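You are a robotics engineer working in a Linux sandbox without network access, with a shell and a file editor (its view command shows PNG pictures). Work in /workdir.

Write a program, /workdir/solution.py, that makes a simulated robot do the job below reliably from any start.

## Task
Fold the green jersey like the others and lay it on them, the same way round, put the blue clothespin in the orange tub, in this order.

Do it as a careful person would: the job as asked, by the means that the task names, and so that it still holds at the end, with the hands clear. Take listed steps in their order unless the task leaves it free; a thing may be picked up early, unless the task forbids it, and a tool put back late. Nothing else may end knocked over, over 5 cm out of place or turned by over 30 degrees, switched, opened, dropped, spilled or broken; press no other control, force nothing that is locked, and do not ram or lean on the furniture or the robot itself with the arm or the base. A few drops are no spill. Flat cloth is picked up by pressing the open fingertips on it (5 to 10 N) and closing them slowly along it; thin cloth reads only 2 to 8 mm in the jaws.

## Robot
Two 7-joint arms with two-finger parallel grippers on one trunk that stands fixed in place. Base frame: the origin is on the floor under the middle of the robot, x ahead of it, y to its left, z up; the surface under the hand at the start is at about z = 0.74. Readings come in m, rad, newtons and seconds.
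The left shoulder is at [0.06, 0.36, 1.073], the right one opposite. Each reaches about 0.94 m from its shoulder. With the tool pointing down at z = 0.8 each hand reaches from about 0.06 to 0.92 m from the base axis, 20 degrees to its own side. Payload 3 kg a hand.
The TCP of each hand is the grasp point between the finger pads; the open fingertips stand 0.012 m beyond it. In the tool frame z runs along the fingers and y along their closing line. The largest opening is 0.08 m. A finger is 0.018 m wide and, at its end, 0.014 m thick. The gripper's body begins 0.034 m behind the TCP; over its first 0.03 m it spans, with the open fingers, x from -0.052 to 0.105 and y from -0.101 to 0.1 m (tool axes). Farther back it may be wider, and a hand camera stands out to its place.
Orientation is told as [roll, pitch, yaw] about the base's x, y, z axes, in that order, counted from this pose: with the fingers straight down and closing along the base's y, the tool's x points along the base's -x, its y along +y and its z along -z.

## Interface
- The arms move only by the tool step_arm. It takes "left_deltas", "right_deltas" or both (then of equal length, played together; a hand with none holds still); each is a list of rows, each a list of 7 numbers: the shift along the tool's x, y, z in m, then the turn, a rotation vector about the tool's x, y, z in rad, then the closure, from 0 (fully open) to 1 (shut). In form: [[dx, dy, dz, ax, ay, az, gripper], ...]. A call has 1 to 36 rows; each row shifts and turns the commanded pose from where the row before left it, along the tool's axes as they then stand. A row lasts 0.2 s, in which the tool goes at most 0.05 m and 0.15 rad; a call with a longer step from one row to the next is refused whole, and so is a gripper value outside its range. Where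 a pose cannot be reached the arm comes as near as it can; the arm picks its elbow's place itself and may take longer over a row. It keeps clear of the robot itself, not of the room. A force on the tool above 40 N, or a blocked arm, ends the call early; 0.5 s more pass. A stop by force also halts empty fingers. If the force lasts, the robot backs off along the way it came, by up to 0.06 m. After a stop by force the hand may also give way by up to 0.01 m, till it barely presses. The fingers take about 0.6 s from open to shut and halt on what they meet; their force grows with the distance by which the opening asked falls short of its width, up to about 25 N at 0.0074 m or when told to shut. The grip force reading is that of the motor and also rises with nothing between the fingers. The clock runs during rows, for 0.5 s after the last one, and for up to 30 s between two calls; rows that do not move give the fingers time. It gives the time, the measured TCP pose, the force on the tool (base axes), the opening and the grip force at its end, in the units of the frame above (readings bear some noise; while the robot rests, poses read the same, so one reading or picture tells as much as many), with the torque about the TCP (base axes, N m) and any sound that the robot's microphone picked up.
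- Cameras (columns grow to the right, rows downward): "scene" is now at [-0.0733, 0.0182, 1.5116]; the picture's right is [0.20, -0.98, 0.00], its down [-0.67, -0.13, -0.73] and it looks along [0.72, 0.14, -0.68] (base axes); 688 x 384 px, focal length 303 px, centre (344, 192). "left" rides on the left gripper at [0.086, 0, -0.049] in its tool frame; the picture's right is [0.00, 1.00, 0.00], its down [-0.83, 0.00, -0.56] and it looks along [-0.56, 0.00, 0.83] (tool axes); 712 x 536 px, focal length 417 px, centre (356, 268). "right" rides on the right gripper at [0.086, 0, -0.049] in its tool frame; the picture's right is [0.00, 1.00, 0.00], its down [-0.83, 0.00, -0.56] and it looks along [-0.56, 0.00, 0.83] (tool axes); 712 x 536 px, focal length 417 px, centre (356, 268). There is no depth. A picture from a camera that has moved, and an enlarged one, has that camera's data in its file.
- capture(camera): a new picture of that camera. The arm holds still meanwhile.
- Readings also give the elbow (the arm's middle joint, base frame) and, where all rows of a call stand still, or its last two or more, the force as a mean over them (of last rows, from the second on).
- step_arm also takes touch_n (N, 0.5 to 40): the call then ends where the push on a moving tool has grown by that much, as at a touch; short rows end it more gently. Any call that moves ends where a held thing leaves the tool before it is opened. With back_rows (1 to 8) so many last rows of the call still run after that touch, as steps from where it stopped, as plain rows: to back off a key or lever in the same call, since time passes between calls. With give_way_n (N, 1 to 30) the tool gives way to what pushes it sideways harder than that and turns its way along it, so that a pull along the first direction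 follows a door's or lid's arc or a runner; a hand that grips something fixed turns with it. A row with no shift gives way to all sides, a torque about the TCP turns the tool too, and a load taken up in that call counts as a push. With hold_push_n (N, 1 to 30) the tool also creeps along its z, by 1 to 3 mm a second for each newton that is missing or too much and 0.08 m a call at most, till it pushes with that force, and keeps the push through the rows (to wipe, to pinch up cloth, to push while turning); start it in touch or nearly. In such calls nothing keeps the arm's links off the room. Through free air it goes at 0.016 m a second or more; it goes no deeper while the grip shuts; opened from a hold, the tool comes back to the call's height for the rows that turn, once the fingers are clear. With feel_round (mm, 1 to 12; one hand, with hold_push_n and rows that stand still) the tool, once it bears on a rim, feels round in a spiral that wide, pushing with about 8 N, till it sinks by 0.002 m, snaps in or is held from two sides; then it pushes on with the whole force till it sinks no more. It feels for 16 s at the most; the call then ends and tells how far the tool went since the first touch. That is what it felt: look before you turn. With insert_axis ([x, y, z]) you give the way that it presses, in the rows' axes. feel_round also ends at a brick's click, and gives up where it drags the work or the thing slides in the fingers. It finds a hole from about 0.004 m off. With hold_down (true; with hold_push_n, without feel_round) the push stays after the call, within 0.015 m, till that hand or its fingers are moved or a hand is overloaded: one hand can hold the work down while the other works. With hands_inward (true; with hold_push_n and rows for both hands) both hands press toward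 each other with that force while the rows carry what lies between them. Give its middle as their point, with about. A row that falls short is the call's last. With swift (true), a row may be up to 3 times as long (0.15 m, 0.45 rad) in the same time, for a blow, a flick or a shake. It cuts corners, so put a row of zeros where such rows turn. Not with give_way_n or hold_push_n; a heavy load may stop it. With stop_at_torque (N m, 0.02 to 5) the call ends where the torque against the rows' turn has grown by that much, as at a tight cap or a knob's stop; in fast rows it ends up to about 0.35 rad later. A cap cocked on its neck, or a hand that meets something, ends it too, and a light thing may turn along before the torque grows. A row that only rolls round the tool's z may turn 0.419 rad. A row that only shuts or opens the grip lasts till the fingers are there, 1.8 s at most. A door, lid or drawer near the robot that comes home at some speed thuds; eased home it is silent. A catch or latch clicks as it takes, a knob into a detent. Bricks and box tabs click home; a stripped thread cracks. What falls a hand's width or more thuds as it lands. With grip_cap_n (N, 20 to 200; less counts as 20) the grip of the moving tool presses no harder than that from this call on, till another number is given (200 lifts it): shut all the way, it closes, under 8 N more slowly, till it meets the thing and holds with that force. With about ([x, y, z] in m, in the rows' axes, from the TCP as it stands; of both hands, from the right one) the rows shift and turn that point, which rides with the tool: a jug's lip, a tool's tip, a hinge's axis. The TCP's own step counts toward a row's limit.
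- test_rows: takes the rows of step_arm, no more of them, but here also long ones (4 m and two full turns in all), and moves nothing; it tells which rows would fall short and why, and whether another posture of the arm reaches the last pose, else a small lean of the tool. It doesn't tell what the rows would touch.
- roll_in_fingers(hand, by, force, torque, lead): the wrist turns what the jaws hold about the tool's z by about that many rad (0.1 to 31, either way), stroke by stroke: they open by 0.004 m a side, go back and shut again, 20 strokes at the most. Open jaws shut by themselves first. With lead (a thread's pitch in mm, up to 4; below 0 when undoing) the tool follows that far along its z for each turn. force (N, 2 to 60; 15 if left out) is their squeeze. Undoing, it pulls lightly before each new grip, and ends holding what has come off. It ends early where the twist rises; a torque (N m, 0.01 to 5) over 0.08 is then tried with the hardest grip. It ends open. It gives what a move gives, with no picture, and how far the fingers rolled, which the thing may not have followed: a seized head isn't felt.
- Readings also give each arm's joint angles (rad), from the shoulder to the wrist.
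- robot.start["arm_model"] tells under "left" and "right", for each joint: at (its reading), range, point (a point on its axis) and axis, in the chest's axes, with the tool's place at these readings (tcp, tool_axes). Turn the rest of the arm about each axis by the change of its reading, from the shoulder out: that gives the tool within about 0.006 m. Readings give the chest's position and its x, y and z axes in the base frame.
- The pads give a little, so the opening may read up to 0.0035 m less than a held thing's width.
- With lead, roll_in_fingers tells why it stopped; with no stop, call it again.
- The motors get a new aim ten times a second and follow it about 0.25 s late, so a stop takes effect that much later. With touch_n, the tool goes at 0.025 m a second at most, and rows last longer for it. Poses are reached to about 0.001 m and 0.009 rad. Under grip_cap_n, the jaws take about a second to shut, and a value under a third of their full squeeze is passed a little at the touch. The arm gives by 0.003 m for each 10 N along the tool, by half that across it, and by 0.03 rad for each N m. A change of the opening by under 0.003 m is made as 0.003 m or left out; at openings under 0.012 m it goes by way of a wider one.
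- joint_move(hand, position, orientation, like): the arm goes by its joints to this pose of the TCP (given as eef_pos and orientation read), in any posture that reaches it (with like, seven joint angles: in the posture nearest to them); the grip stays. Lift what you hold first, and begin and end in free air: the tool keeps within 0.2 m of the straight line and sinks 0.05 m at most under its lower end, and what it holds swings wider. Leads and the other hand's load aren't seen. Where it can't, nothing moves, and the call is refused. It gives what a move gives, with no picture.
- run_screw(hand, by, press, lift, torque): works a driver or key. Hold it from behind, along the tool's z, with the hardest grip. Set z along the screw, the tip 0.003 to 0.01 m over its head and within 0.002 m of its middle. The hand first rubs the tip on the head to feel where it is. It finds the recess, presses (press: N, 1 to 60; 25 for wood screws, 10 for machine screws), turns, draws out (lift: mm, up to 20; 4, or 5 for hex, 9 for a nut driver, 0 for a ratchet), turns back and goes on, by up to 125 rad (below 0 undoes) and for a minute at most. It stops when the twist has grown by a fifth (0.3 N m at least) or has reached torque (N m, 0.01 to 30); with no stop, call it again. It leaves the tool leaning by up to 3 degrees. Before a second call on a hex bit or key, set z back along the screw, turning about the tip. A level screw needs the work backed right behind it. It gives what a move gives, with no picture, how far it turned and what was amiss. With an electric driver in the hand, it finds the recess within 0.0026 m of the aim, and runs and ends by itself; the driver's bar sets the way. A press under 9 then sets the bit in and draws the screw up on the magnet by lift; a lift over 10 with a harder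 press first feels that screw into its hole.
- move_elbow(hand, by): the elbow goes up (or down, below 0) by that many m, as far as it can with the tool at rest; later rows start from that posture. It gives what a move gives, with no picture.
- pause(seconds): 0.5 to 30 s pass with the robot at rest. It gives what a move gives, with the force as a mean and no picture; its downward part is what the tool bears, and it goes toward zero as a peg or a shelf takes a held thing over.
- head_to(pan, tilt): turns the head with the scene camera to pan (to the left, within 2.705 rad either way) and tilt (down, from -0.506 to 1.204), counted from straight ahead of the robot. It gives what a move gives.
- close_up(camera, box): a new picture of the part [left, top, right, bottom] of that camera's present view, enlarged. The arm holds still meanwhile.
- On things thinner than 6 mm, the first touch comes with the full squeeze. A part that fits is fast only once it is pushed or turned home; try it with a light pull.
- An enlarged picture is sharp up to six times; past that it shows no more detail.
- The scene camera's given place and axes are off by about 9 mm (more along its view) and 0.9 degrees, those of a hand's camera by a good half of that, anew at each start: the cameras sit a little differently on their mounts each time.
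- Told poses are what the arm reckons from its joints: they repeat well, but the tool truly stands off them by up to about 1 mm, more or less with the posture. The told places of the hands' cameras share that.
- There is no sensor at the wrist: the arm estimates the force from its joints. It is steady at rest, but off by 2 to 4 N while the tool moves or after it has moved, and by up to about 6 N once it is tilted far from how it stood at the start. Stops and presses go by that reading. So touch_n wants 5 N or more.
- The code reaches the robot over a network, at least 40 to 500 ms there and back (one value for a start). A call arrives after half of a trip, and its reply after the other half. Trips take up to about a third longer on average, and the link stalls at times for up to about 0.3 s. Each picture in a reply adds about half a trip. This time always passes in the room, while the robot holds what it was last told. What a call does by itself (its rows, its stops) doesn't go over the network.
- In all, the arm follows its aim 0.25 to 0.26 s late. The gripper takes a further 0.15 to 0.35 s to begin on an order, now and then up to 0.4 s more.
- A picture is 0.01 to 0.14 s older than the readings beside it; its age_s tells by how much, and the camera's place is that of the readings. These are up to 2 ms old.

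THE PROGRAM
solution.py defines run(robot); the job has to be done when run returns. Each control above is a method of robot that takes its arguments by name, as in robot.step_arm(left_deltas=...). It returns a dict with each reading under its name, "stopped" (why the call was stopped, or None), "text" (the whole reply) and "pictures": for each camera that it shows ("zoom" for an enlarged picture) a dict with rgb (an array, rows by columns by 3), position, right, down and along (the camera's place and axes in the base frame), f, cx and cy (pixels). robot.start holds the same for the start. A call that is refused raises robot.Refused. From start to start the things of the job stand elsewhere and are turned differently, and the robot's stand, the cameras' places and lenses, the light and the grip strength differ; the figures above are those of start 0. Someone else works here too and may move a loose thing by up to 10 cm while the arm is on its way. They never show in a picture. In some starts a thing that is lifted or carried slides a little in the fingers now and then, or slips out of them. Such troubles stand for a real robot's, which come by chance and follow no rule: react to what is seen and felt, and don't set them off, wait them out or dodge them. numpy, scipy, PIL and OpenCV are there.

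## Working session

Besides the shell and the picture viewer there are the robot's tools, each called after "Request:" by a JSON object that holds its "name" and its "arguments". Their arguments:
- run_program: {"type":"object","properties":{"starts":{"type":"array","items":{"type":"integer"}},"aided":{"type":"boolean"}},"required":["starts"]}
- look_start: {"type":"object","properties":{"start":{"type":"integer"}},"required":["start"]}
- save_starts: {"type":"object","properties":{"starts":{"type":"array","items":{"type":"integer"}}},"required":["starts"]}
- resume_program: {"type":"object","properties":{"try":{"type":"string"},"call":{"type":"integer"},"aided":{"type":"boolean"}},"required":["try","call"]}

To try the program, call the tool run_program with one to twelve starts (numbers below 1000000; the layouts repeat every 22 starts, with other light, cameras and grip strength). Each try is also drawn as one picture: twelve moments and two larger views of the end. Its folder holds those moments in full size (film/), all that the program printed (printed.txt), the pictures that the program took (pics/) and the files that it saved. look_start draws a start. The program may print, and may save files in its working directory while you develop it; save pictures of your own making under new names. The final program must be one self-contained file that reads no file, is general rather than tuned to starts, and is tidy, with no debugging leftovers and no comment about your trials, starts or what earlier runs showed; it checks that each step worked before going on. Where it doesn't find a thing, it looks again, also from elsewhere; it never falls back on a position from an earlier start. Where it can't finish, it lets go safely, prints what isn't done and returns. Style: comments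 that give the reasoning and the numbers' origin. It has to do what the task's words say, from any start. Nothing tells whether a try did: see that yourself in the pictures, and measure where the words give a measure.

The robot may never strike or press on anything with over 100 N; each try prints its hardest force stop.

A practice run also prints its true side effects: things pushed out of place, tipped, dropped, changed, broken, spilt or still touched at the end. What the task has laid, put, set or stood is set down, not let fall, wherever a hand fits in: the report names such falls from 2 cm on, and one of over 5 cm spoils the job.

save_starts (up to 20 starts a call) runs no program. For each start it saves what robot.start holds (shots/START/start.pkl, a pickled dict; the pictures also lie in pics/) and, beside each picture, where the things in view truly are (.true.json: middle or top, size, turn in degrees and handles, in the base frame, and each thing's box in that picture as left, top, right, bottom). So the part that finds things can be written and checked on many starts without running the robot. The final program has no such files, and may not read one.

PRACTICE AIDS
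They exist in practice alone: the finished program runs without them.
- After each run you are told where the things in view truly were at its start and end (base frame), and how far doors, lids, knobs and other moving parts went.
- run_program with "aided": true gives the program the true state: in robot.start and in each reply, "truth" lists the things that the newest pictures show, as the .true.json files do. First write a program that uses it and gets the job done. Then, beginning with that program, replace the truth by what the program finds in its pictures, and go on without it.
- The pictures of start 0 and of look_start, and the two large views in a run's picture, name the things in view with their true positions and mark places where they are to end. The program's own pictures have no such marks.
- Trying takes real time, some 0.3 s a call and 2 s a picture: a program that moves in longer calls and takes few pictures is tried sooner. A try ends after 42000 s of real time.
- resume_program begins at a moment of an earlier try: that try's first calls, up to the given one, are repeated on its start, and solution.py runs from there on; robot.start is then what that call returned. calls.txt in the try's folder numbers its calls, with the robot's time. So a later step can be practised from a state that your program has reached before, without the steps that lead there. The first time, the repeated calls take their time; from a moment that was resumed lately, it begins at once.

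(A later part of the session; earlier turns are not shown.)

```bash
cd /workdir; sed -n 461,900p src/b_job.py
```

```text
                                 To(gap=0.03), To([self.front + 0.01, ys['left'], 0.86], rows=2),
                                 To([0.69, middle + 0.24, 1.05], posture(-90), OPEN)]})
        outline = self.cloth([self.arms.picture('left')])[0]
        guesses = []
        for yaw in (20, 45, 70):
            turn = Frame((0, 0), yaw)
            cuff = outline[np.argmax(outline @ turn.world((0.9, 0.44)))]
            guesses.append(Frame(cuff - turn.world(CUFF_TOP), yaw))
        shape = polyline([CUFF_LOW, CUFF_TOP, SEAM, COLLAR, NECK, mirrored(COLLAR)])
        jersey, share = match(shape, outline, guesses, self.front)
        corner = self.arms.at('right')[:2]
        require(share > 0.75 and distance(jersey.world(HEM_CORNER), corner) < 0.15,
                'the shoulder was not found')
        for aim in jersey.world(np.linspace(SHOULDER_HOLD, COLLAR, 9)[:-2]):   # as far out as it can
            spot = outline[np.argmin(distance(outline, aim))] - 0.018 * heading(jersey.yaw)
            pose = gripping('left', [*spot, TABLE + 0.011], jersey.yaw, 90)
            if pose is not None:
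                break
        require(pose is not None, 'the shoulder is out of reach')
        pose[0] = wrap(pose[0], -130, 180)      # with the camera away from the other hand
        self.arms.pinch({'left': (spot, pose)}, jersey.origin)
        # The hand turns along with the jersey, so that the cloth is not twisted in its hold.
        self.hold_up({'left': np.clip(pose[0] + 90 - jersey.yaw, -125, -90), 'right': 90}, spot)

    def hold_up(self, yaws, spot):
        ys = {'left': self.hem + 0.40, 'right': self.hem + 0.015}
        ways = self.sweep(ys, yaws, [(self.front - 0.04, 1.2, 6), (self.front - 0.04, 1.2, 2)])
        ways['left'][0] = ways['left'][0]._replace(at=np.add(ways['left'][0].at, [0, -0.04, 0]))
        over = [0.62, ys['left'] - 0.085, 1.0]
        self.arms.move({
            'left': [To([*spot, 0.83], rows=2), To(over, reaching('left', over, yaws['left']))]
                    + ways['left'],
            'right': [To(), To([0.58, ys['right'] - 0.01, 1.0], posture(90))] + ways['right']})
        self.lay_away(ys, yaws, max(0.845, self.front + 0.31))

    def flat_jersey(self):
        """The frame of the jersey (origin in the middle of the hem) lying flat, print up."""
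        for _ in range(3):
            outline, white = self.from_above(0.69, self.hem + 0.235)
            shape = polyline([SEAM, COLLAR, NECK] + [mirrored(p) for p in
                             (COLLAR, SEAM, CUFF_TOP, CUFF_LOW, ARMPIT, HEM_CORNER)]
                             + [HEM_CORNER, ARMPIT])
            guess = Frame((outline[:, 0].max() - 0.18, outline[:, 1].min()), 90)
            jersey, share = match(shape, outline, [guess], self.front)
            if share < 0.6:
                break
            uv = jersey.local(outline)
            if share > 0.72 and len(white) > 500:
                return jersey, uv
            # Print down, or not smooth: turn it over by its near side.
            u = max(crossings(uv, 1, 0.03)[0] + 0.02, self.front + 0.036 - jersey.origin[0])
            self.turn_over(jersey, uv, {'left': max(u, -0.155), 'right': u},
                           max(0.845, self.front + 0.31))
        raise Setback('the jersey did not come to lie flat')

    # ------------------------------------------------------------------------ folding

    def turn_over(self, jersey, uv, u, far):
        """Pinches both ends of a lengthwise line, lifts, and lays the jersey down turned over. The
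        strip on the near side of that line hangs down behind and ends folded on top."""
        low, high = crossings(uv, 0, u['right'])[0], crossings(uv, 0, u['left'])[1]
        require(high - low > 0.35, 'the jersey does not lie spread out')
        spots = {'left': jersey.world((u['left'], high - 0.022)),
                 'right': jersey.world((u['right'], low + 0.021))}
        spots = self.arms.pinch({hand: (spots[hand], posture(ACROSS[hand] + jersey.yaw - 90))
                                 for hand in HANDS}, jersey.world((u['right'], 0.24)))
        ys = {'right': self.hem + 0.02, 'left': self.hem + 0.02 + distance(*spots.values())}
        ways = self.sweep(ys, ACROSS, [(self.front - 0.01, 1.0, 5), (self.front - 0.04, 1.16, 4)])
        self.arms.move({hand: [To([*(spots[hand] - [0.02, 0]), 0.83], rows=3)] + ways[hand]
                        for hand in HANDS})
        self.lay_away(ys, ACROSS, far)

    def fold_far_side(self):
        jersey, uv = self.flat_jersey()
        # The near side lies smoothest, so the flap is measured from there.
        hem = crossings(uv, 1, 0.03)[0] + HEM_CORNER[0] - self.width / 2
        u = {'left': 0.008 - self.width / 2, 'right': np.clip(hem, -0.125, -0.075)}
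        self.turn_over(jersey, uv, u, max(0.86, self.front + 0.32))

    def folded_length(self, outline, sides):
        """A frame along one or both long edges of a lengthwise fold, with its origin on the hem;
        and the outline in that frame."""
        rough = Frame((outline[:, 0].mean(), outline[:, 1].min()), 90)
        slope, offset = np.mean([edge_line(rough.local(outline), side, 0.05, 0.41)
                                 for side in sides], axis=0)
        frame = Frame(rough.world((offset, 0)), 90 - np.degrees(slope))
        uv = frame.local(outline)
        left, right = crossings(uv, 1, 0.08)
        hem = np.median([crossings(uv, 0, u)[0] for u in np.linspace(left, right, 13)[2:-2]])
        frame.origin = frame.world((0, hem))
        return frame, frame.local(outline)

    def fold_near_side(self):
        crease, uv = self.folded_length(self.from_above(0.69, self.hem + 0.235)[0], [1])
        flaws = [collar_offset(uv, -self.width / 2), uv[:, 1].max() - FLAT_LENGTH,
                 crossings(uv, 1, 0.04)[0] + self.width / 2 + HEM_CORNER[0]]
        require(np.abs(flaws).max() < 0.03, 'the first side fold is crooked')
        # The second crease mirrors the first about the collar, as far as the width allows.
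        self.width -= np.clip(2 * flaws[0], -0.012, 0.006)
        corner = uv[np.argmin(uv.sum(axis=1))]
        u = max(uv[:, 0].min() + 0.022, self.front + 0.028 - crease.world((0, 0.33))[0])
        sleeve = np.array([u, np.mean(crossings(uv[uv[:, 1] > 0.2], 0, u))])
        holds = {'left': sleeve, 'right': corner + [0.014, 0.018]}
        spots = {hand: (crease.world(holds[hand]), posture(ACROSS[hand] + crease.yaw - 90))
                 for hand in HANDS}
        spots = self.arms.pinch(spots, crease.world((0, 0.3)))
        # Closing from 0.04 m, the jaws gather half of that from the jersey's side.
        holds = {hand: crease.local(spots[hand]) + [0.02, 0] for hand in HANDS}
        # The jersey is drawn toward the robot first, so that both hands can reach its far side;
        # and to the right, if the pile allows it and the right hand would not reach the collar.
        x = self.front + 0.012 + self.width
        beside = polyline(self.pile.corners()[[0, 1, 2, 3, 0]])
        free = np.max(beside[beside[:, 0] < x + 0.03, 1], initial=-1) + 0.025
        drawn = Frame((x, min(crease.origin[1], max(free, -0.15))), 90)
        ways = {}
        for hand, (u, v) in holds.items():
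            radius = -self.width - u
            way = [To([*crease.world((u - 0.03, v)), 0.77], rows=2),
                   To([*drawn.world((u, v)), 0.772], posture(ACROSS[hand]), rows=6)]
            for turn in np.radians([40, 75, 105, 135]):
                place = drawn.world((-self.width - radius * np.cos(turn), v))
                way.append(To([*place, 0.757 + max(0.025, 0.8 * radius * np.sin(turn))], rows=2))
            # The bend takes up a little cloth, and the sleeve ends on top of the other one.
            short, z = (0.004, 0.772) if hand == 'left' else (0.008, 0.765)
            ways[hand] = way + [To([*drawn.world((radius - self.width - short, v)), z], rows=2)]
        self.arms.move(ways)
        cuff = self.arms.at('left')[:2]
        self.arms.release(HANDS, onward=(0.035, 0))
        self.arms.wipe('left', cuff - [0.055, 0], cuff + [0.05, 0], TABLE + 0.029, opening=0.01)

    def strip(self):
        """The frame of the jersey folded lengthwise, and its outline in that frame."""
        outline = self.from_above(self.front + 0.13, self.hem + 0.235, z=TABLE + 0.008)[0]
        strip, uv = self.folded_length(outline, [-1, 1])
        flaws = [np.ptp(crossings(uv, 1, v)) - self.width for v in (0.03, 0.24, 0.42)]
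        flaws += [collar_offset(uv, 0), uv[:, 1].max() - FLAT_LENGTH]
        require(np.abs(flaws).max() < 0.03, 'the second side fold is crooked')
        return strip, uv

    def take_shoulders(self, strip, uv):
        """Pinches both corners of the collar end. The hands are close together here: the right
        one comes in low from the robot's side and always stays under the left arm."""
        near, far = crossings(uv, 1, 0.41)
        spots = {hand: strip.world((u, crossings(uv, 0, u)[1] - 0.018))
                 for hand, u in (('left', far - 0.019), ('right', near + 0.019))}
        for toward in strip.yaw - 90 + np.arange(15, 50, 5):
            poses = {'left': posture(strip.yaw - 270), 'right': posture(toward + 180, 36, toward)}
            if in_reach('right', [*spots['right'], TABLE + 0.012], poses['right']):
                break
        x, y = spots['right']
        self.arms.move({'left': [To([*spots['left'], 0.98], poses['left'], 0.04)],
                        'right': [To([x, -0.15, 0.93], posture(175), 0.04)]})
        self.arms.move({'right': [To([x - 0.01, y - 0.15, 0.80], posture(180, 30, -10)),
                                  To([x, y, 0.782], poses['right'])]})
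        spots = self.arms.pinch({hand: (spots[hand], poses[hand]) for hand in HANDS},
                                strip.world((0, 0.3)), least=0.0018, thick=0.001, above=0.025)
        return {hand: strip.local(spots[hand]) for hand in HANDS}, poses

    def fold_in_half(self):
        strip, uv = self.strip()
        holds, poses = self.take_shoulders(strip, uv)
        held, length = np.mean([v for _, v in holds.values()]), uv[:, 1].max()

        def through(path, aside=0.0):
            ways = {hand: [] for hand in HANDS}
            for v, z, rows in path:
                for hand, (u, own) in holds.items():
                    at = [*strip.world((u + aside, v + own - held)), z]
                    pose = posture(strip.yaw + 90, 36 + 6 * (z > 0.9), -10)
                    if hand == 'left':
                        pose = reaching(hand, at, poses[hand][0])
                    elif v > held - 0.05:
                        pose = poses[hand]
                    ways[hand].append(To(at, pose, rows=rows))
            self.arms.move(ways)

        # Lifting the collar end by 0.2 m draws the hem 0.1 m after it. It is drawn on till the
        # left hand can reach it, at y = -0.10.
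        pull = max(0.0, -0.10 - strip.origin[1] - 0.10)
        hem = 0.10 + pull
        through([(held - 0.005, 0.80, 3), (held, 0.95, 6), (held + pull, 0.95, 1 + int(pull / 0.025)),
                 (hem + length / 2, 0.935, 5), (hem + 0.15, 0.905, 4)])
        aside, hem = self.hem_under_hands(strip, hem)
        aside -= np.mean([u for u, _ in holds.values()])
        end = hem + length - held + 0.012
        through([(end + 0.05, 0.85, 4), (end + 0.012, 0.80, 3), (end, 0.775, 3)], aside)
        # The right hand leaves first, for the left one has to lean over its place as it wipes.
        wipe = -0.055 * heading(strip.yaw)
        self.arms.release(['right'], onward=wipe, above=0.03)
        self.arms.move({'right': [To(self.arms.at('right') + [-0.03, -0.1, 0.02],
                                     posture(175, 22, -40))]})
        self.arms.release(['left'], onward=wipe, pose=reaching(
            'left', self.arms.at('left') + [*wipe, 0], poses['left'][0]))
        x, y = strip.world((aside, hem + length / 4))
        self.arms.move({'right': [To([x - 0.03, y - 0.3, 1.0], posture(150))],
                        'left': [To([self.arms.at('left')[0], y + 0.05, 0.98])]})
        self.arms.rest(['left'])
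        return Frame((x, y), strip.yaw - 180)

    def hem_under_hands(self, strip, expected):
        """The middle of the hem, which wanders sideways as it is drawn along."""
        mask = footprint(self.arms.picture('right'), 'green', TABLE + 0.006)
        uv = strip.local(places(mask))
        uv = uv[(abs(uv[:, 0]) < 0.15) & (abs(uv[:, 1] - expected) < 0.08)]
        require(len(uv) > 200, 'the hem is not under the hands')
        hem = np.median([crossings(uv, 0, u)[0] for u in np.linspace(-0.06, 0.05, 11)])
        edges = np.median([crossings(uv, 1, hem + v) for v in (0.015, 0.025, 0.035)], axis=0)
        return edges.mean(), hem

    # ------------------------------------------------------------------------ onto the pile

    def folded(self, guess, z):
        """The rectangle of the folded jersey, with v toward its collar; and its outline."""
        outline = self.cloth([self.side_view(guess)], z)[0]
        return squared(outline, guess.yaw), outline

    def check_fold(self, bundle, outline):
        """The task's measures; the picture's own error is about 0.003 m."""
        self.insist(abs(bundle.size - self.pile.size - LOOKS_LARGER).max() < 0.025,
                    'the jersey is not folded to the size of the others')
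        self.insist(bundle.clearance(outline).max() < 0.018, 'a part of the jersey sticks out')
        self.insist(max(distance(outline, corner).min() for corner in bundle.corners()) < 0.035,
                    'the folded jersey is not square')

    def insist(self, condition, complaint):
        """A flaw is a reason to begin again. In the last attempt it is only reported."""
        if self.attempt == ATTEMPTS and not condition:
            print(f'Not done neatly: {complaint}.')
        else:
            require(condition, complaint)

    def drag_pile(self, goal, top):
        """Slides the pile under the open fingertips. They grip it better than the table does,
        so with 15 N it follows them, turns included."""
        pile, turn = self.pile, np.clip(wrap(goal.yaw - self.pile.yaw), -70, 70)
        goal = Frame(goal.origin, pile.yaw + turn, pile.size)
        far = max(pile, goal, key=lambda end: distance(end.origin, SHOULDER['right'][:2]))
        toward = bearing('right', far.origin)
        beyond = distance(far.origin, SHOULDER['right'][:2]) - 0.77
        spot = far.origin - np.clip(beyond, 0, 0.06) * heading(toward)
        tilt = np.hypot(*reaching('right', [*spot, PILE_TOP], toward)[1:])
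        way = []
        rows = 4 + int((distance(pile.origin, goal.origin) + 0.002 * abs(turn)) / 0.016)
        for part in (1 - np.cos(np.linspace(0, np.pi, rows))) / 2:      # no jerk at either end
            frame = Frame(pile.origin + part * (goal.origin - pile.origin), pile.yaw + part * turn)
            way.append((frame.world(far.local(spot)),
                        posture(wrap(frame.yaw - far.yaw) + toward, tilt)))
        xy, pose = way[0]
        self.arms.move({'right': [To([*xy, top + 0.1], pose, OPEN),
                                  To([*xy, top + tip_depth(pose) + 0.015], rows=3),
                                  To([*xy, top + tip_depth(pose) + 0.006], rows=3)]})
        z = self.arms.press('right', 15)
        self.arms.move({'right': [To([*xy, z], pose) for xy, pose in way[1:]]})
        self.pile = goal
        self.arms.release(['right'], OPEN)

    def fetch_pile(self, bundle):
        """Brings the pile next to the bundle, and turns its collar end toward the left hand."""
        goal = Frame((self.front + 0.10, min(-0.29, bundle.corners()[:, 1].min() - 0.19)), 25)
        self.locate_pile()
        for _ in range(3):
            before = self.pile
            self.pile_home = self.pile_home or before
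            self.drag_pile(goal, PILE_TOP)
            self.locate_pile()
            if distance(self.pile.origin, goal.origin) < 0.02 and abs(self.pile.yaw - goal.yaw) < 10:
                return
        raise Setback('the pile could not be drawn near')

    def return_pile(self):
        """Slides the pile back. Where the green jersey hides it, that shows how far it came."""
        for _ in range(3 if self.pile_home else 0):
            self.drag_pile(self.pile_home, PILE_TOP + (0.021 if self.laid else 0))
            if self.laid:
                expected = Frame(self.pile.world(self.laid.origin), self.pile.yaw + self.laid.yaw)
                seen = self.folded(expected, PILE_TOP + 0.012)[0]
                self.pile = Frame(self.pile.origin + seen.origin - expected.origin,
                                  self.pile.yaw + seen.yaw - expected.yaw, self.pile.size)
            else:
                self.locate_pile()
            if (distance(self.pile.origin, self.pile_home.origin) < 0.02
                    and abs(wrap(self.pile.yaw - self.pile_home.yaw)) < 10):
                self.pile_home = None
                break
        require(not self.pile_home, 'the pile did not go back to its place')

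    def take_bundle(self, bundle, uv):
        """Scoops up both corners of the collar end; held there, no flap can fall open. The outer
        fingers come down beyond the hem, or it would stay behind."""
        holds = {}
        for hand in HANDS:
            u = -SIDE[hand] * (bundle.size[0] / 2 - 0.024)
            holds[hand] = bundle.world((u, crossings(uv, 0, u)[1] - 0.027))
        leaning = [posture(bundle.yaw - 90, tilt, bundle.yaw + 90) for tilt in range(0, 37, 3)]
        poses = {'right': posture(bundle.yaw + 90, 30),
                 'left': next((pose for pose in leaning if
                               in_reach('left', [*holds['left'], TABLE], pose)), leaning[-1])}
        x, y = holds['right']
        self.arms.move({'left': [To([*holds['left'], 0.98], poses['left'], 0.064)],
                        'right': [To([x, y - 0.25, 0.93], posture(0), 0.064)]})
        self.arms.move({'right': [To([x - 0.01, y - 0.1, 0.87], poses['right']), To([x, y, 0.82])]})
        self.arms.pinch({hand: (holds[hand], poses[hand]) for hand in HANDS},
                        opening=0.064, least=0.005, thick=0.002, above=0.035)
        return {hand: bundle.local(holds[hand]) for hand in HANDS}

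    def lay_on_pile(self, bundle, outline):
        """Lifts the bundle till it hangs, swings it round, and lays it down crease first."""
        holds = self.take_bundle(bundle, bundle.local(outline))
        # The cloth hangs a little off the leaning jaws' middles, so the aim is set against that.
        pile = Frame(self.pile.world((-0.007, 0.003)), self.pile.yaw, self.pile.size)
        gaps = {hand: self.arms.gap(hand) for hand in HANDS}
        held, turn = np.mean([v for _, v in holds.values()]), wrap(pile.yaw - bundle.yaw)
        hang = bundle.size[1] / 2 + held - GATHERED

        def through(path):
            """Each step: the middle between the holds, the share of the turn, height and rows.
            The hands lean so that their wrists and forearms stay apart."""
            ways = {hand: [] for hand in HANDS}
            for xy, part, z, rows in path:
                frame = Frame(xy, bundle.yaw + part * turn)
                for hand in HANDS:
                    taut = 0.004 * SIDE[hand] * part    # or the collar would sag into pleats
                    at = np.r_[frame.world(holds[hand] - [taut, held]), z]
                    pose = posture(frame.yaw + 90, 30)
                    if hand == 'left':      # with reach to spare for wiping out the tab
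                        pose = reaching(hand, at + [*0.05 * frame.axes[1], 0], frame.yaw - 90,
                                        24 * part)
                    ways[hand].append(To(at, pose, rows=rows))
            self.arms.move(ways)

        top = PILE_TOP + hang + 0.035
        start, end = bundle.world((0, held - 0.03)), pile.world((0, -bundle.size[1] / 2))
        through([(bundle.world((0, held - 0.005)), 0, 0.80, 3),
                 (bundle.world((0, held - 0.018)), 0, 0.91, 4), (start, 0.25, top, 5)])
        require(all(self.arms.gap(hand) > 0.65 * gaps[hand] for hand in HANDS),
                'a part of the bundle slid out of the jaws')
        through([(start + part * (end - start), 0.25 + 0.75 * part, top, 4)
                 for part in (0.25, 0.5, 0.75, 1)])
        through([(pile.world((0, held - GATHERED - back)), 1, PILE_TOP + height, rows)
                 for back, height, rows in
                 [(hang, hang + 0.015, 3), (hang - 0.025, hang - 0.015, 3), (0.09, 0.115, 4),
                  (0.04, 0.075, 3), (0.012, 0.045, 3), (0.0, 0.03, 2)]])
        self.arms.release(HANDS, 0.04, 0.05 * pile.axes[1])
        self.arms.rest(['left'])
        self.arms.wipe('right', pile.world((0, 0.005)), pile.world((0, pile.size[1] / 2 + 0.012)),
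                       PILE_TOP + 0.039, posture(pile.yaw), OPEN)

    def check_on_pile(self):
        laid, outline = self.folded(self.pile, PILE_TOP + 0.012)
        self.check_fold(laid, outline)
        edges = self.pile.local(laid.world(np.array([[-1, 0], [1, 0], [0, -1], [0, 1]]) * laid.size / 2))
        off = abs(edges).max(axis=1) - np.repeat(self.pile.size + LOOKS_LARGER, 2) / 2
        self.insist(abs(off).max() < 0.025 and abs(wrap(laid.yaw - self.pile.yaw)) < 12,
                    'the folded jersey lies askew')
        self.laid = Frame(self.pile.local(laid.origin), wrap(laid.yaw - self.pile.yaw))

    def take_off_pile(self):
        """Pinches up with the right hand whatever green lies on the pile."""
        green = places(footprint(self.side_view(self.pile), 'green', PILE_TOP + 0.005))
        green = green[np.all(abs(self.pile.local(green)) < self.pile.size / 2 - 0.025, axis=1)]
        if len(green) > 100:
            spot = green[np.argmin(distance(green, green.mean(axis=0)))]
            pose = reaching('right', [*spot, PILE_TOP], bearing('right', spot))
            self.arms.pinch({'right': (spot, pose)}, least=0.001, thick=PILE_TOP - TABLE, above=0.08)

    def lay_aside(self):
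        """After a setback, hangs the jersey from one hand and lays it out toward the left, clear
        of the front edge and the pile. The left hand then takes the tip that this hand held,
        which also mends a start with cuff and hem corner in the wrong hands."""
        holder = next(filter(self.arms.holds, HANDS[::-1]), None)
        for hand in HANDS:
            if hand != holder:
                self.arms.release([hand], 0.045)
            self.arms.part()
        self.arms.rest([hand for hand in HANDS if hand != holder])
        if not holder and self.pile_home:
            self.take_off_pile()
        for hand in filter(self.arms.holds, HANDS):
            first = np.array([self.front + 0.17, max(self.hem, *self.pile.corners()[:, 1]) + 0.08])
            last = np.array([self.front + 0.12, min(self.hem + 0.42, 0.22)])
            x, y, z = self.arms.at(hand)
            way = [To([x, y, max(z, 0.95)], rows=4)]
            for xy, z in ((first, 1.33), ((first + last) / 2, 0.95), (last, 0.785)):
                way.append(To([*xy, z], reaching(hand, [*xy, z], ACROSS[hand]), rows=9))
            self.arms.move({hand: way})
            self.arms.release([hand])

    def fold_and_lay(self):
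        for self.attempt in range(1, ATTEMPTS + 1):
            try:
                if self.attempt > 1:
                    self.return_pile()
                    self.locate_heap()
                self.width = FOLD_WIDTH
                self.spread()
                self.fold_far_side()
                self.fold_near_side()
                bundle, outline = self.folded(self.fold_in_half(), TABLE + 0.010)
                self.check_fold(bundle, outline)
                self.fetch_pile(bundle)
                self.lay_on_pile(bundle, outline)
                self.check_on_pile()
                self.heap = None
                return
            except self.troubles as trouble:
                print(f'Attempt {self.attempt} at the fold: {trouble}.')
                try:
                    self.lay_aside()
                except self.troubles:
                    self.let_go()
        raise Setback('the jersey did not come out neat')


def run(robot):
    job = Job(robot)

    def done(name, step):
        try:
            step()
            return True
        except job.troubles as trouble:
            print(f'Not done: {name} ({trouble}).')
            job.let_go()
            return False

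    folded = (done('find the things', job.survey) and done('make room', job.clear_table)
              and done('fold the jersey and lay it on the pile', job.fold_and_lay))
    done('put the pile back', job.return_pile)
    done('put the tub back', job.return_tub)
    if folded:
        done('put the clothespin in the tub', job.pin_into_tub)
    else:
        print('Not done: the jersey, and the clothespin, which comes after it.')
    done('clear the hands', job.arms.rest)
```

```bash
cd /workdir; cat src/c_dev.py src/g_dev.py src/i_force.py; cat tools/fake.py; cat tools/ed.py; cat tools/sum.sh; ls tools; ls runs | tail -30
```

```text
# ============================================================================ development only
import os, time, traceback, re
LOG = open('log.txt', 'w')
def log(*a):
    print(*[np.round(x, 3).tolist() if isinstance(x, (np.ndarray, float, np.floating)) else x for x in a], file=LOG, flush=True)
Frame.__repr__ = lambda s: f'F({s.origin[0]:.3f},{s.origin[1]:.3f} {s.yaw:.1f}' + ('' if s.size is None else f' {s.size[0]:.3f}x{s.size[1]:.3f}') + ')'
class Spy:
    def __init__(s, r): s.r, s.start, s.Refused, s.n, s.truth = r, r.start, r.Refused, 0, {}; s.note(r.start)
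    def note(s, r):
        for t in r.get('truth') or []: s.truth[t['name']] = t
    def __getattr__(s, name):
        def call(**k):
            t = time.time(); s.n += 1; r = getattr(s.r, name)(**k); s.note(r)
            who = [f.name for f in traceback.extract_stack() if f.name not in ('call', 'move', 'run', '<module>', 'wrapped', 'picture', '<lambda>', '<listcomp>')][-2:]
            msg = f'#{s.n} {"/".join(who)} {name if name != "step_arm" else ""} {k.get("camera", "")} real {time.time() - t:.0f} t {r.get("t")}'
            if name == 'step_arm':
                for h in HANDS:
                    if h + '_deltas' in k: msg += f' | {h[0]} n{len(k[h + "_deltas"])} {r[h + "_eef_pos"]} F{r[h + "_force"]} gap {r[h + "_finger_gap"]} q{np.round(r[h + "_joint angles"], 1).tolist()}'
                extra = [l[:230] for l in r['text'].split('\n') if l and not l.startswith(('t:', 'left_', 'right_', 'chest', 'head', 'left joints', 'right joints'))]
                if r['stopped'] or extra: msg += f' !! {r["stopped"]} {extra}'
            log(msg); return r
        return call
def spied(owner, name, show=lambda r: r):
    f = getattr(owner, name) if owner else globals()[name]
    def wrapped(*a, **k):
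        r = f(*a, **k); log('  ', name, show(r)); return r
    setattr(owner, name, wrapped) if owner else globals().__setitem__(name, wrapped)
for n in ('find_pile', 'find_thing', 'match', 'squared'): spied(None, n)
spied(None, 'table_edge', lambda r: r and round(r, 3))
spied(Job, 'parking'); spied(Job, 'hem_under_hands', lambda r: np.array(r))
spied(Job, 'strip', lambda r: (r[0], [np.round(crossings(r[1], 1, v), 3).tolist() for v in (0.03, 0.24, 0.42)], round(r[1][:, 1].max(), 3)))
_low = Job.lowest_corner
def _lowest(self, *a):
    r = _low(self, *a); J = self.robot.truth.get('green soccer jersey')
    log('   lowest', r[0], 'breadth', r[1], 'true', min(J['own_corners'], key=lambda c: c[2]) if J else None); return r
Job.lowest_corner = _lowest
_cloth = Job.cloth; COUNT = [0]
def _save(self, pictures, z=TABLE + 0.005):
    img = redraw(pictures[0], np.ascontiguousarray(pictures[0]['rgb']), z)
    if len(pictures) == 2:
        c = int((MAP_CORNER[1] - (pictures[0]['position'][1] + pictures[1]['position'][1]) / 2) / CELL)
        img[:, c:] = redraw(pictures[1], np.ascontiguousarray(pictures[1]['rgb']), z)[:, c:]
    who = [f.name for f in traceback.extract_stack() if f.name not in ('_save', 'from_above', 'wrapped')][-1]
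    COUNT[0] += 1
    try: r = _cloth(self, pictures, z); y = (r[0][:, 1].min() + r[0][:, 1].max()) / 2
    except Setback: r = None; y = 0
    c = int(np.clip((MAP_CORNER[1] - y) / CELL - 150, 0, 700))
    cv2.imwrite(f'top{COUNT[0]:02d}_{who}.png', img[60:320, c:c + 300, ::-1])
    J = self.robot.truth.get('green soccer jersey')
    if J: log('   J', {k: J[k] for k in ('own_corners', 'neck', 'top_z', 'lies_open')})
    if r is None: raise Setback('the jersey is not where it should be')
    return r
Job.cloth = _save
_init = Setback.__init__
def _said(self, *a): log('SETBACK', *a); Exception.__init__(self, *a)
Setback.__init__ = _said
START = int(re.findall(r'\d+', os.getcwd())[-1])
_run = run
def run(robot):
    spy = Spy(robot)
    try: _run(spy)
    except Exception: log(traceback.format_exc()); raise
    log('end', {k: (t.get('centre'), t.get('yaw')) for k, t in spy.truth.items() if 'centre' in t})

# ---- extra logs and pictures
_require = require
def require(ok, msg):
    if 'crooked' in msg:
        import sys
        log('FLAWS', msg, np.array(sys._getframe(1).f_locals['flaws']))
    _require(ok, msg)
def snap(self, xy=None):
    xy = (self.arms.at('right')[:2] + self.arms.at('left')[:2]) / 2 if xy is None else xy
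    self.robot.head_to(pan=float(np.arctan2(xy[1], xy[0] + 0.07)), tilt=0.68)
    self.arms.picture('scene', [214, 102, 474, 272])
def truth(self, tag):
    T = getattr(self.robot, 'truth', {}); J = T.get('green soccer jersey', {})
    log('PILE', tag, self.pile, [(k[7:11], t['centre'], t['yaw'] + 90) for k, t in T.items() if 'folded' in k], 'green', J.get('centre'), J.get('size'), J.get('top_z'))
_folded = Job.folded
def _fold(self, guess, z):
    r = _folded(self, guess, z); laid, o = r
    more = 'out', laid.clearance(o).max(), 'corner', max(distance(o, c).min() for c in laid.corners())
    if z > 0.77: log('LAID', self.pile.local(laid.origin), wrap(laid.yaw - self.pile.yaw), laid.size, self.pile.size, *more); truth(self, 'laid'); snap(self, self.pile.origin)
    else: log('BUNDLE', laid, self.pile.size, *more)
    return r
Job.folded = _fold

_catch = Job.catch_corner
def _caught(self, upper, lower):
    r = _catch(self, upper, lower); J = self.robot.truth.get('green soccer jersey', {})
    log('CATCH', lower, r, 'gap', self.arms.gap(lower) * 1000, 'hem corners from lower/upper', [np.round(min(distance(c, self.arms.at(h)) for c in J.get('own_corners', [[0, 0, 0]])[:4]), 2) for h in (lower, upper)]); return r
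Job.catch_corner = _caught

FORCE = {10: 'check_fold', 18: 'lay_on_pile', 0: 'take_diagonal', 6: 'take_diagonal', 2: 'spread', 8: 'spread', 5: 'strip', 16: 'check_fold', 19: 'lay_on_pile'}.get(START % 22)
class Enough(BaseException): pass
if FORCE:
    _forced = getattr(Job, FORCE)
    def _force(self, *a):
        r = _forced(self, *a)
        if self.attempt == 1:
            if FORCE == 'lay_on_pile': self.folded(self.pile, PILE_TOP + 0.012)
            raise Setback('forced')
        return r
    setattr(Job, FORCE, _force)
    if FORCE in ('check_fold', 'lay_on_pile', 'strip'):
        _flat = Job.flat_jersey
        def _stop(self):
            r = _flat(self)
            if self.attempt > 1: raise Enough()
            return r
        Job.flat_jersey = _stop
ATTEMPTS = 4
_run2 = run
def run(robot):
    with suppress(Enough): _run2(robot)
"""Stand-in robot: perfect kinematics, flat pictures; the jersey's shape is set per stage. usage: fake.py layout..."""
import sys,glob,json,pickle,os,traceback; sys.path.insert(0,'/workdir')
import lib, numpy as np, cv2
from scipy.spatial.transform import Rotation as Rot
src=open('/workdir/src/a_base.py').read()+open('/workdir/src/b_job.py').read()+''.join(open('/workdir/src/'+f).read() for f in os.environ.get('X','').split())
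A=np.array
def layout(n,G):
    T={}
    for f in glob.glob(f'/workdir/shots/{n}/pics/*.true.json')+glob.glob(f'/workdir/shots/{n}/*.true.json'):
        t=json.load(open(f)); t=t if isinstance(t,list) else t.get('things',t)
        for x in t: T[x['name']]=x
    st=pickle.load(open(f'/workdir/shots/{n}/start.pkl','rb'))
    known={3:(.754,-.469,16),8:(.75,-.65,19),10:(.785,-.642,28),11:(.84,-.36,-16),12:(.80,-.632,-2),13:(.843,-.747,-30),14:(.788,-.604,-8),20:(.793,-.696,-14)}
    P=[v for k,v in T.items() if 'folded red' in k]
    if P: pile=(*P[0]['centre'][:2],P[0]['yaw']+90)
    elif n in known: pile=known[n]
    else:
        p=G['find_pile'](st['pictures']['scene']); 
        if p is None:
            o=G['outlines'](G['footprint'](st['pictures']['scene'],'red',0.775))[0]; r=G['rectangle'](o); pile=(*r.origin,G['wrap'](r.yaw,0,90))
        else: pile=(*p.origin,p.yaw)
    return st,T,pile
class Fake:
    class Refused(Exception): pass
    def __init__(s,n,G):
        s.G=G; st,T,pile=layout(n,G); F=G['Frame']; s.start=st
        s.J=A(T['green soccer jersey']['centre'][:2]); s.front=s.J[0]-0.227
        s.pile=F(pile[:2],pile[2],A([.205,.23])); s.tub=F(T['orange tub']['centre'][:2],T['orange tub']['yaw'],A([.1,.125])); s.pin=F(T['blue clothespin']['centre'][:2],T['blue clothespin']['yaw'],A([.018,.076]))
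        s.p={h:A(st[h+'_eef_pos']) for h in('left','right')}; s.R={h:lib.rmat(st[h+'_orientation']) for h in s.p}; s.g={h:0.08 for h in s.p}
        s.kin={h:lib.Kin(st['arm_model'][h]) for h in s.p}; s.q={h:A(st[h+'_joint angles']) for h in s.p}
        s.pan,s.tilt=st['head pan, tilt']; s.held={}; s.t=0; s.hang=False; s.hangs=0; s.notes=[]; s.green=[s.J+[[-.05,.137],[-.12,0],[-.1,-.11],[.1,-.1],[.11,.04]]]; s.gz=0.75; s.white=[]
    def read(s,**k):
        r={'stopped':None,'text':'','t':s.t}
        for h in s.p:
            r[h+'_eef_pos']=s.p[h].tolist(); r[h+'_orientation']=Rot.from_matrix(s.R[h]@lib.R0).as_euler('xyz').tolist(); r[h+'_finger_gap']=s.g[h]; r[h+'_force']=[0,0,0]
        r.update(k); return r
    def who(s): return '/'.join([f.name for f in traceback.extract_stack() if f.filename=='<string>' and f.name not in('move','run','<lambda>')][-2:])
    def step_arm(s,**k):
        n=0; bad={}
        drag=s.who().endswith('drag_pile') and s.p['right'][2]<0.83 and len(k.get('right_deltas',[]))>3 and abs((s.R['right']@A(k['right_deltas'][0][:3]))[2])<1e-4
        if drag: s.held['right']=s.pile
        hs=[h for h in s.p if h+'_deltas' in k]; assert len({len(k[h+'_deltas']) for h in hs})==1
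        n=len(k[hs[0]+'_deltas']); assert 1<=n<=36
        for i in range(n):
            for h in hs:
                r=A(k[h+'_deltas'][i]); assert np.isfinite(r).all() and np.linalg.norm(r[:3])<=0.05 and np.linalg.norm(r[3:6])<=0.15 and 0<=r[6]<=1,r
                d=s.R[h]@r[:3]; s.p[h]=s.p[h]+d; turn=s.R[h]@lib.rv2m(r[3:6])@s.R[h].T; s.R[h]=Rot.from_matrix(turn@s.R[h]).as_matrix()
                if h in s.held:
                    o=s.held[h]; new=s.p[h][:2]+(turn@np.r_[o.origin+d[:2]-s.p[h][:2],0])[:2]; o.__init__(new,o.yaw+np.degrees(lib.m2rv(turn)[2]),o.size)
                g=0.08*(1-r[6])
                if g<0.001:
                    if s.g[h]>0.02:
                        for o in(s.pin,s.tub):
                            if o.clearance(s.p[h][:2])<0.004 and s.p[h][2]<0.8: s.held[h]=o; break
                    g=0.015 if s.held.get(h) is s.pin else 0.006
                elif not drag: s.held.pop(h,None)
                s.g[h]=g
                if not os.environ.get('NOIK'):
                    s.q[h],e,er,_=s.kin[h].ik(s.p[h],s.R[h],s.q[h],14)
                    if e>0.008 or er>0.05: s.q[h],e,er,_=s.kin[h].ik(s.p[h],s.R[h],s.q[h],40)
                    if (e>0.008 or er>0.05) and e+er/5>bad.get(h,(0,))[0]: bad[h]=(float(round(e+er/5,3)),float(round(e,3)),float(round(er,2)),s.p[h].round(3).tolist(),s.q[h].round(1).tolist(),np.flatnonzero(np.minimum(s.q[h]-s.kin[h].rng[:,0],s.kin[h].rng[:,1]-s.q[h])<0.01).tolist())
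            dd=np.linalg.norm(s.p['left']-s.p['right'])
            if dd<0.16: bad['near']=round(min(dd,bad.get('near',1)),3)
        if os.environ.get("Q"): s.notes.append(s.who()+str({h:(s.p[h].round(2).tolist(),np.degrees(Rot.from_matrix(s.R[h]@lib.R0).as_euler("xyz")).round().tolist(),s.q[h].round(1).tolist()) for h in hs}))
        if bad: s.notes.append(f'{s.who()} {bad}')
        s.t+=0.2*n+0.9; s.by[s.stage]=s.by.get(s.stage,0)+0.2*n+0.9
        if drag: s.held.pop('right')
        if s.who().endswith('press'): return s.read(right_force=[0,0,max(0,(0.793-s.p['right'][2])*2300)])
        return s.read()
    def head_to(s,pan,tilt): s.pan,s.tilt=pan,tilt; s.t+=1; return s.read()
    def cam(s,c):
        if c=='scene':
            R=Rot.from_euler('ZY',[s.pan,s.tilt]).as_matrix(); return dict(position=A([-0.0733,0.0182,1.5116]),right=-R[:,1],down=-R[:,2],along=R[:,0],f=303.,cx=344.,cy=192.),(384,688)
        R=s.R[c]; return dict(position=s.p[c]+R@[0.086,0,-0.049],right=R@[0,1,0],down=R@[-0.826,0,-0.5636],along=R@[-0.5636,0,0.826],f=417.,cx=356.,cy=268.),(536,712)
    def draw(s,pic,shape):
        im=np.full((*shape,3),(150,150,160),np.uint8)
        def poly(P,z,col):
            P=A(P); P=np.c_[P,np.full(len(P),z)] if P.shape[1]==2 else P
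            P=s.G['polyline']([*P,P[0]],0.02); P=P[(P-pic['position'])@pic['along']>0.02]
            if len(P)>2: cv2.fillPoly(im,[np.int32(np.clip(lib.project(pic,P),-5000,5000)*16)],col,shift=4)
        y=s.J[1]; poly([[s.front,y-.64],[s.front+.74,y-.64],[s.front+.74,y+.62],[s.front,y+.62]],0.74,(205,190,160))
        for z in(.745,.755,.765,.776): poly(s.pile.corners(),z,(190,60,60))
        poly(s.pile.world([[-.012,-.115],[.012,-.115],[.02,-.02],[-.02,-.02]]),.776,(240,240,240))
        for z in(.745,.76,.78): poly(s.tub.corners(),z,(220,110,30))
        poly(s.tub.world([[.015,-.038],[.031,-.038],[.031,.038],[.015,.038]]),.756,(220,190,30))
        for z in(.745,.756): poly(s.pin.corners(),z,(30,80,180))
        if s.hang:
            p=max(s.p.values(),key=lambda p:p[2]); L=float(os.environ.get('LEN',.55)) if s.hangs<3 else .55
            for d in([.04,0,0],[0,.04,0]): poly([p,p+d-A([0,0,L/2]),p-[0,0,L],p-d-A([0,0,L/2])],0,(40,140,90))
        else:
            for g in s.green: poly(g,s.gz,(40,140,90))
            for g in s.white: poly(g,s.gz,(240,240,240))
        pic['rgb']=np.uint8(np.clip(im+np.random.default_rng(0).normal(0,2,im.shape),0,255)); s.t+=0.5; return pic
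    def capture(s,camera): return {'pictures':{camera:s.draw(*s.cam(camera))}}
    def close_up(s,camera,box):
        pic,shape=s.cam(camera); k=shape[1]/(box[2]-box[0]); pic['f']*=k; pic['cx']=(pic['cx']-box[0])*k; pic['cy']=(pic['cy']-box[1])*k
        assert box[0]>=0 and box[1]>=0 and box[2]<=shape[1] and box[3]<=shape[0],box
        return {'pictures':{'zoom':s.draw(pic,(int((box[3]-box[1])*k),shape[1]))}}
def go(n):
    G={'START':n}; exec(src,G); f=Fake(n,G); f.by={}; f.stage=''; F=G['Frame']; Job=G['Job']; m=G['mirrored']; jobs=[]
    half=[G[k] for k in('HEM_CORNER','ARMPIT','CUFF_LOW','CUFF_TOP','SEAM','COLLAR')]; full=A(half+[G['NECK']]+[m(p) for p in half[::-1]])
    def hook(name,before=None,after=None):
        if not hasattr(Job,name): return
        g=getattr(Job,name)
        def w(j,*a,**k):
            if not jobs: jobs.append(j)
            old=f.stage; f.stage=name
            if before: before(j)
            r=g(j,*a,**k)
            if after: after(j)
            f.stage=old; return r
        setattr(Job,name,w)
    def setg(P,white=[],z=0.745): f.green=[P]; f.white=white; f.gz=z; f.hang=False
    rel=G['Arms'].release
    def release(a,hands,*r,**k):
        if f.stage=='take_tip' and 'left' not in hands: f.green=[f.green[0]+[0,0.2]]
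        return rel(a,hands,*r,**k)
    G['Arms'].release=release
    for name in('survey','clear_table','spread','return_tub','pin_into_tub','fold_far_side','fold_in_half'): hook(name)
    hook('take_tip',after=lambda j:setattr(f,'hang',True))
    hook('catch_corner',before=lambda j:setattr(f,'hangs',f.hangs+1))
    def fail(j):
        if j.attempt==1: raise G['Setback']('forced')
    if os.environ.get('FAIL'): hook(os.environ['FAIL'],after=fail)
    hook('lay_aside',after=lambda j:setg(A([[j.front+.17,j.hem+.44],[j.front+.25,j.hem+.1],[j.front+.1,j.hem+.1]])))
    def diag(j):
        mid=np.clip(-0.04,j.hem+0.235,j.hem+0.27); fr=F((0,0),42); fr=F(A([j.front-.075,mid-0.27])-fr.world(G['HEM_CORNER']),42); setg(fr.world(full))
    hook('take_diagonal',after=diag)
    hook('flat_jersey',before=lambda j:setg(F((max(.845,j.front+.31)-.165,j.hem),90).world(full),[F((.68,j.hem),90).world([[-.04,.15],[.04,.15],[.04,.3],[-.04,.3]])]))
    hook('fold_near_side',before=lambda j:setg(F((max(.86,j.front+.32)-.105,j.hem),90).world([[.105,0],[.105,.455],G['COLLAR'],G['NECK']]+[m(p) for p in half[::-1]])))
    hook('strip',before=lambda j:setg(F((j.front+.012+.105,min(j.hem,-0.122)),90).world([[.105,0],[.105,.455],G['COLLAR'],G['NECK'],m(G['COLLAR']),[-.105,.455],[-.105,0]])))
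    hook('hem_under_hands',before=lambda j:setg(f.green[0]+[0,max(0.1,-0.10-j.hem)]))
    hook('fold_in_half',after=lambda j:setg(F((j.front+.118,max(min(j.hem,-.122)+.1,-.10)+.118),-90,A([.21,.235])).corners(),[F((j.front+.118,max(min(j.hem,-.122)+.1,-.10)+.118),-90).world([[-.012,-.117],[.012,-.117],[.02,-.02],[-.02,-.02]])],0.752))
    hook('lay_on_pile'); hook('drag_pile',after=lambda j:j.laid and setg(F(f.pile.origin+[0.005,0.005],f.pile.yaw+3,f.pile.size).corners(),[],0.793))
    hook('check_on_pile',before=lambda j:setg(F(f.pile.origin+[0.005,0.005],f.pile.yaw+3,f.pile.size).corners(),[f.pile.world([[-.012,-.115],[.012,-.115],[.02,-.02],[-.02,-.02]])],0.793))
    home=f.tub.origin.copy(); hook('spread',before=lambda j:print('   parked tub',home,f.tub.origin.round(3),'pin',f.pin.origin.round(3)))
    try: G['run'](f)
    except Exception: traceback.print_exc()
    j=jobs[0]
    print(f'== {n} t {f.t:.0f} hem {j.hem:.3f} front {j.front:.3f} ends {np.round(j.ends,2)} pile {j.pile.origin.round(3)} {j.pile.yaw:.0f} tub off {np.linalg.norm(f.tub.origin-home):.3f} pin {f.tub.local(f.pin.origin).round(3)}')
    if os.environ.get('T'): print({k:round(v) for k,v in f.by.items()})
    for x in [x for x in f.notes if "through {'near" not in x][:5]: print('    ',x)
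if __name__=='__main__':
    from multiprocessing import Pool
    import io,contextlib
    def cap(n):
        b=io.StringIO()
        with contextlib.redirect_stdout(b),contextlib.redirect_stderr(b):
            try: go(n)
            except Exception: traceback.print_exc()
        return b.getvalue()
    with Pool(os.cpu_count()) as P:
        for r in P.imap(cap,[int(a) for a in sys.argv[1:]] or range(22)): print(r,end='')
import re
def sub(path, old, new):
    s = open(path).read(); assert s.count(old) == 1, (s.count(old), old); open(path, 'w').write(s.replace(old, new))
def method(path, name, new):
    s = open(path).read()
    m = re.search(r'^    def %s\(.*?(?=^    def |^    @|^    # -----|^\S)' % name, s, re.S | re.M); assert m, name
    tail = '\n\n' if s[m.end()] != ' ' else '\n'
    open(path, 'w').write(s[:m.start()] + (new.strip('\n') + '\n' + tail if new else '') + s[m.end():])
A, B = '/workdir/src/a_base.py', '/workdir/src/b_job.py'
#!/bin/sh
for d in $(ls -d runs/$1_start* | sort -t t -k3 -n); do s=${d##*start}; echo "== $s L$((s%22)) $(cat $d/printed.txt | head -3 | cut -c1-200)"; grep -h "^PLAN\|^FLAWS\|^CATCH\|^BUNDLE\|SETBACK\|SOFT\|^LAID\|^PILE\|^TUG\|crease \|   hold\|!! [^N]\|out of reach\|Traceback\|Error" $d/log.txt | grep -v "force on the tool changed" | sed 's/F\[[^]]*\]//g; s/q\[[^]]*\]//g; s/ends \[[^]]*\]//; s/front [0-9.]*//' | cut -c1-${2:-230}; done
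ed.py
ends.py
fake.py
hangs.py
lg.py
mont.py
pic.py
seq.py
sum.sh
tops.py
topv.py
021_start316
021_start317
021_start318
021_start319
021_start321
021_start323
022_start330
022_start333
022_start335
022_start337
022_start340
022_start341
022_start342
022_start343
022_start344
022_start347
022_start348
022_start350
023_start352
023_start354
023_start357
023_start358
023_start360
023_start362
023_start365
023_start366
023_start368
023_start370
023_start371
023_start372
```

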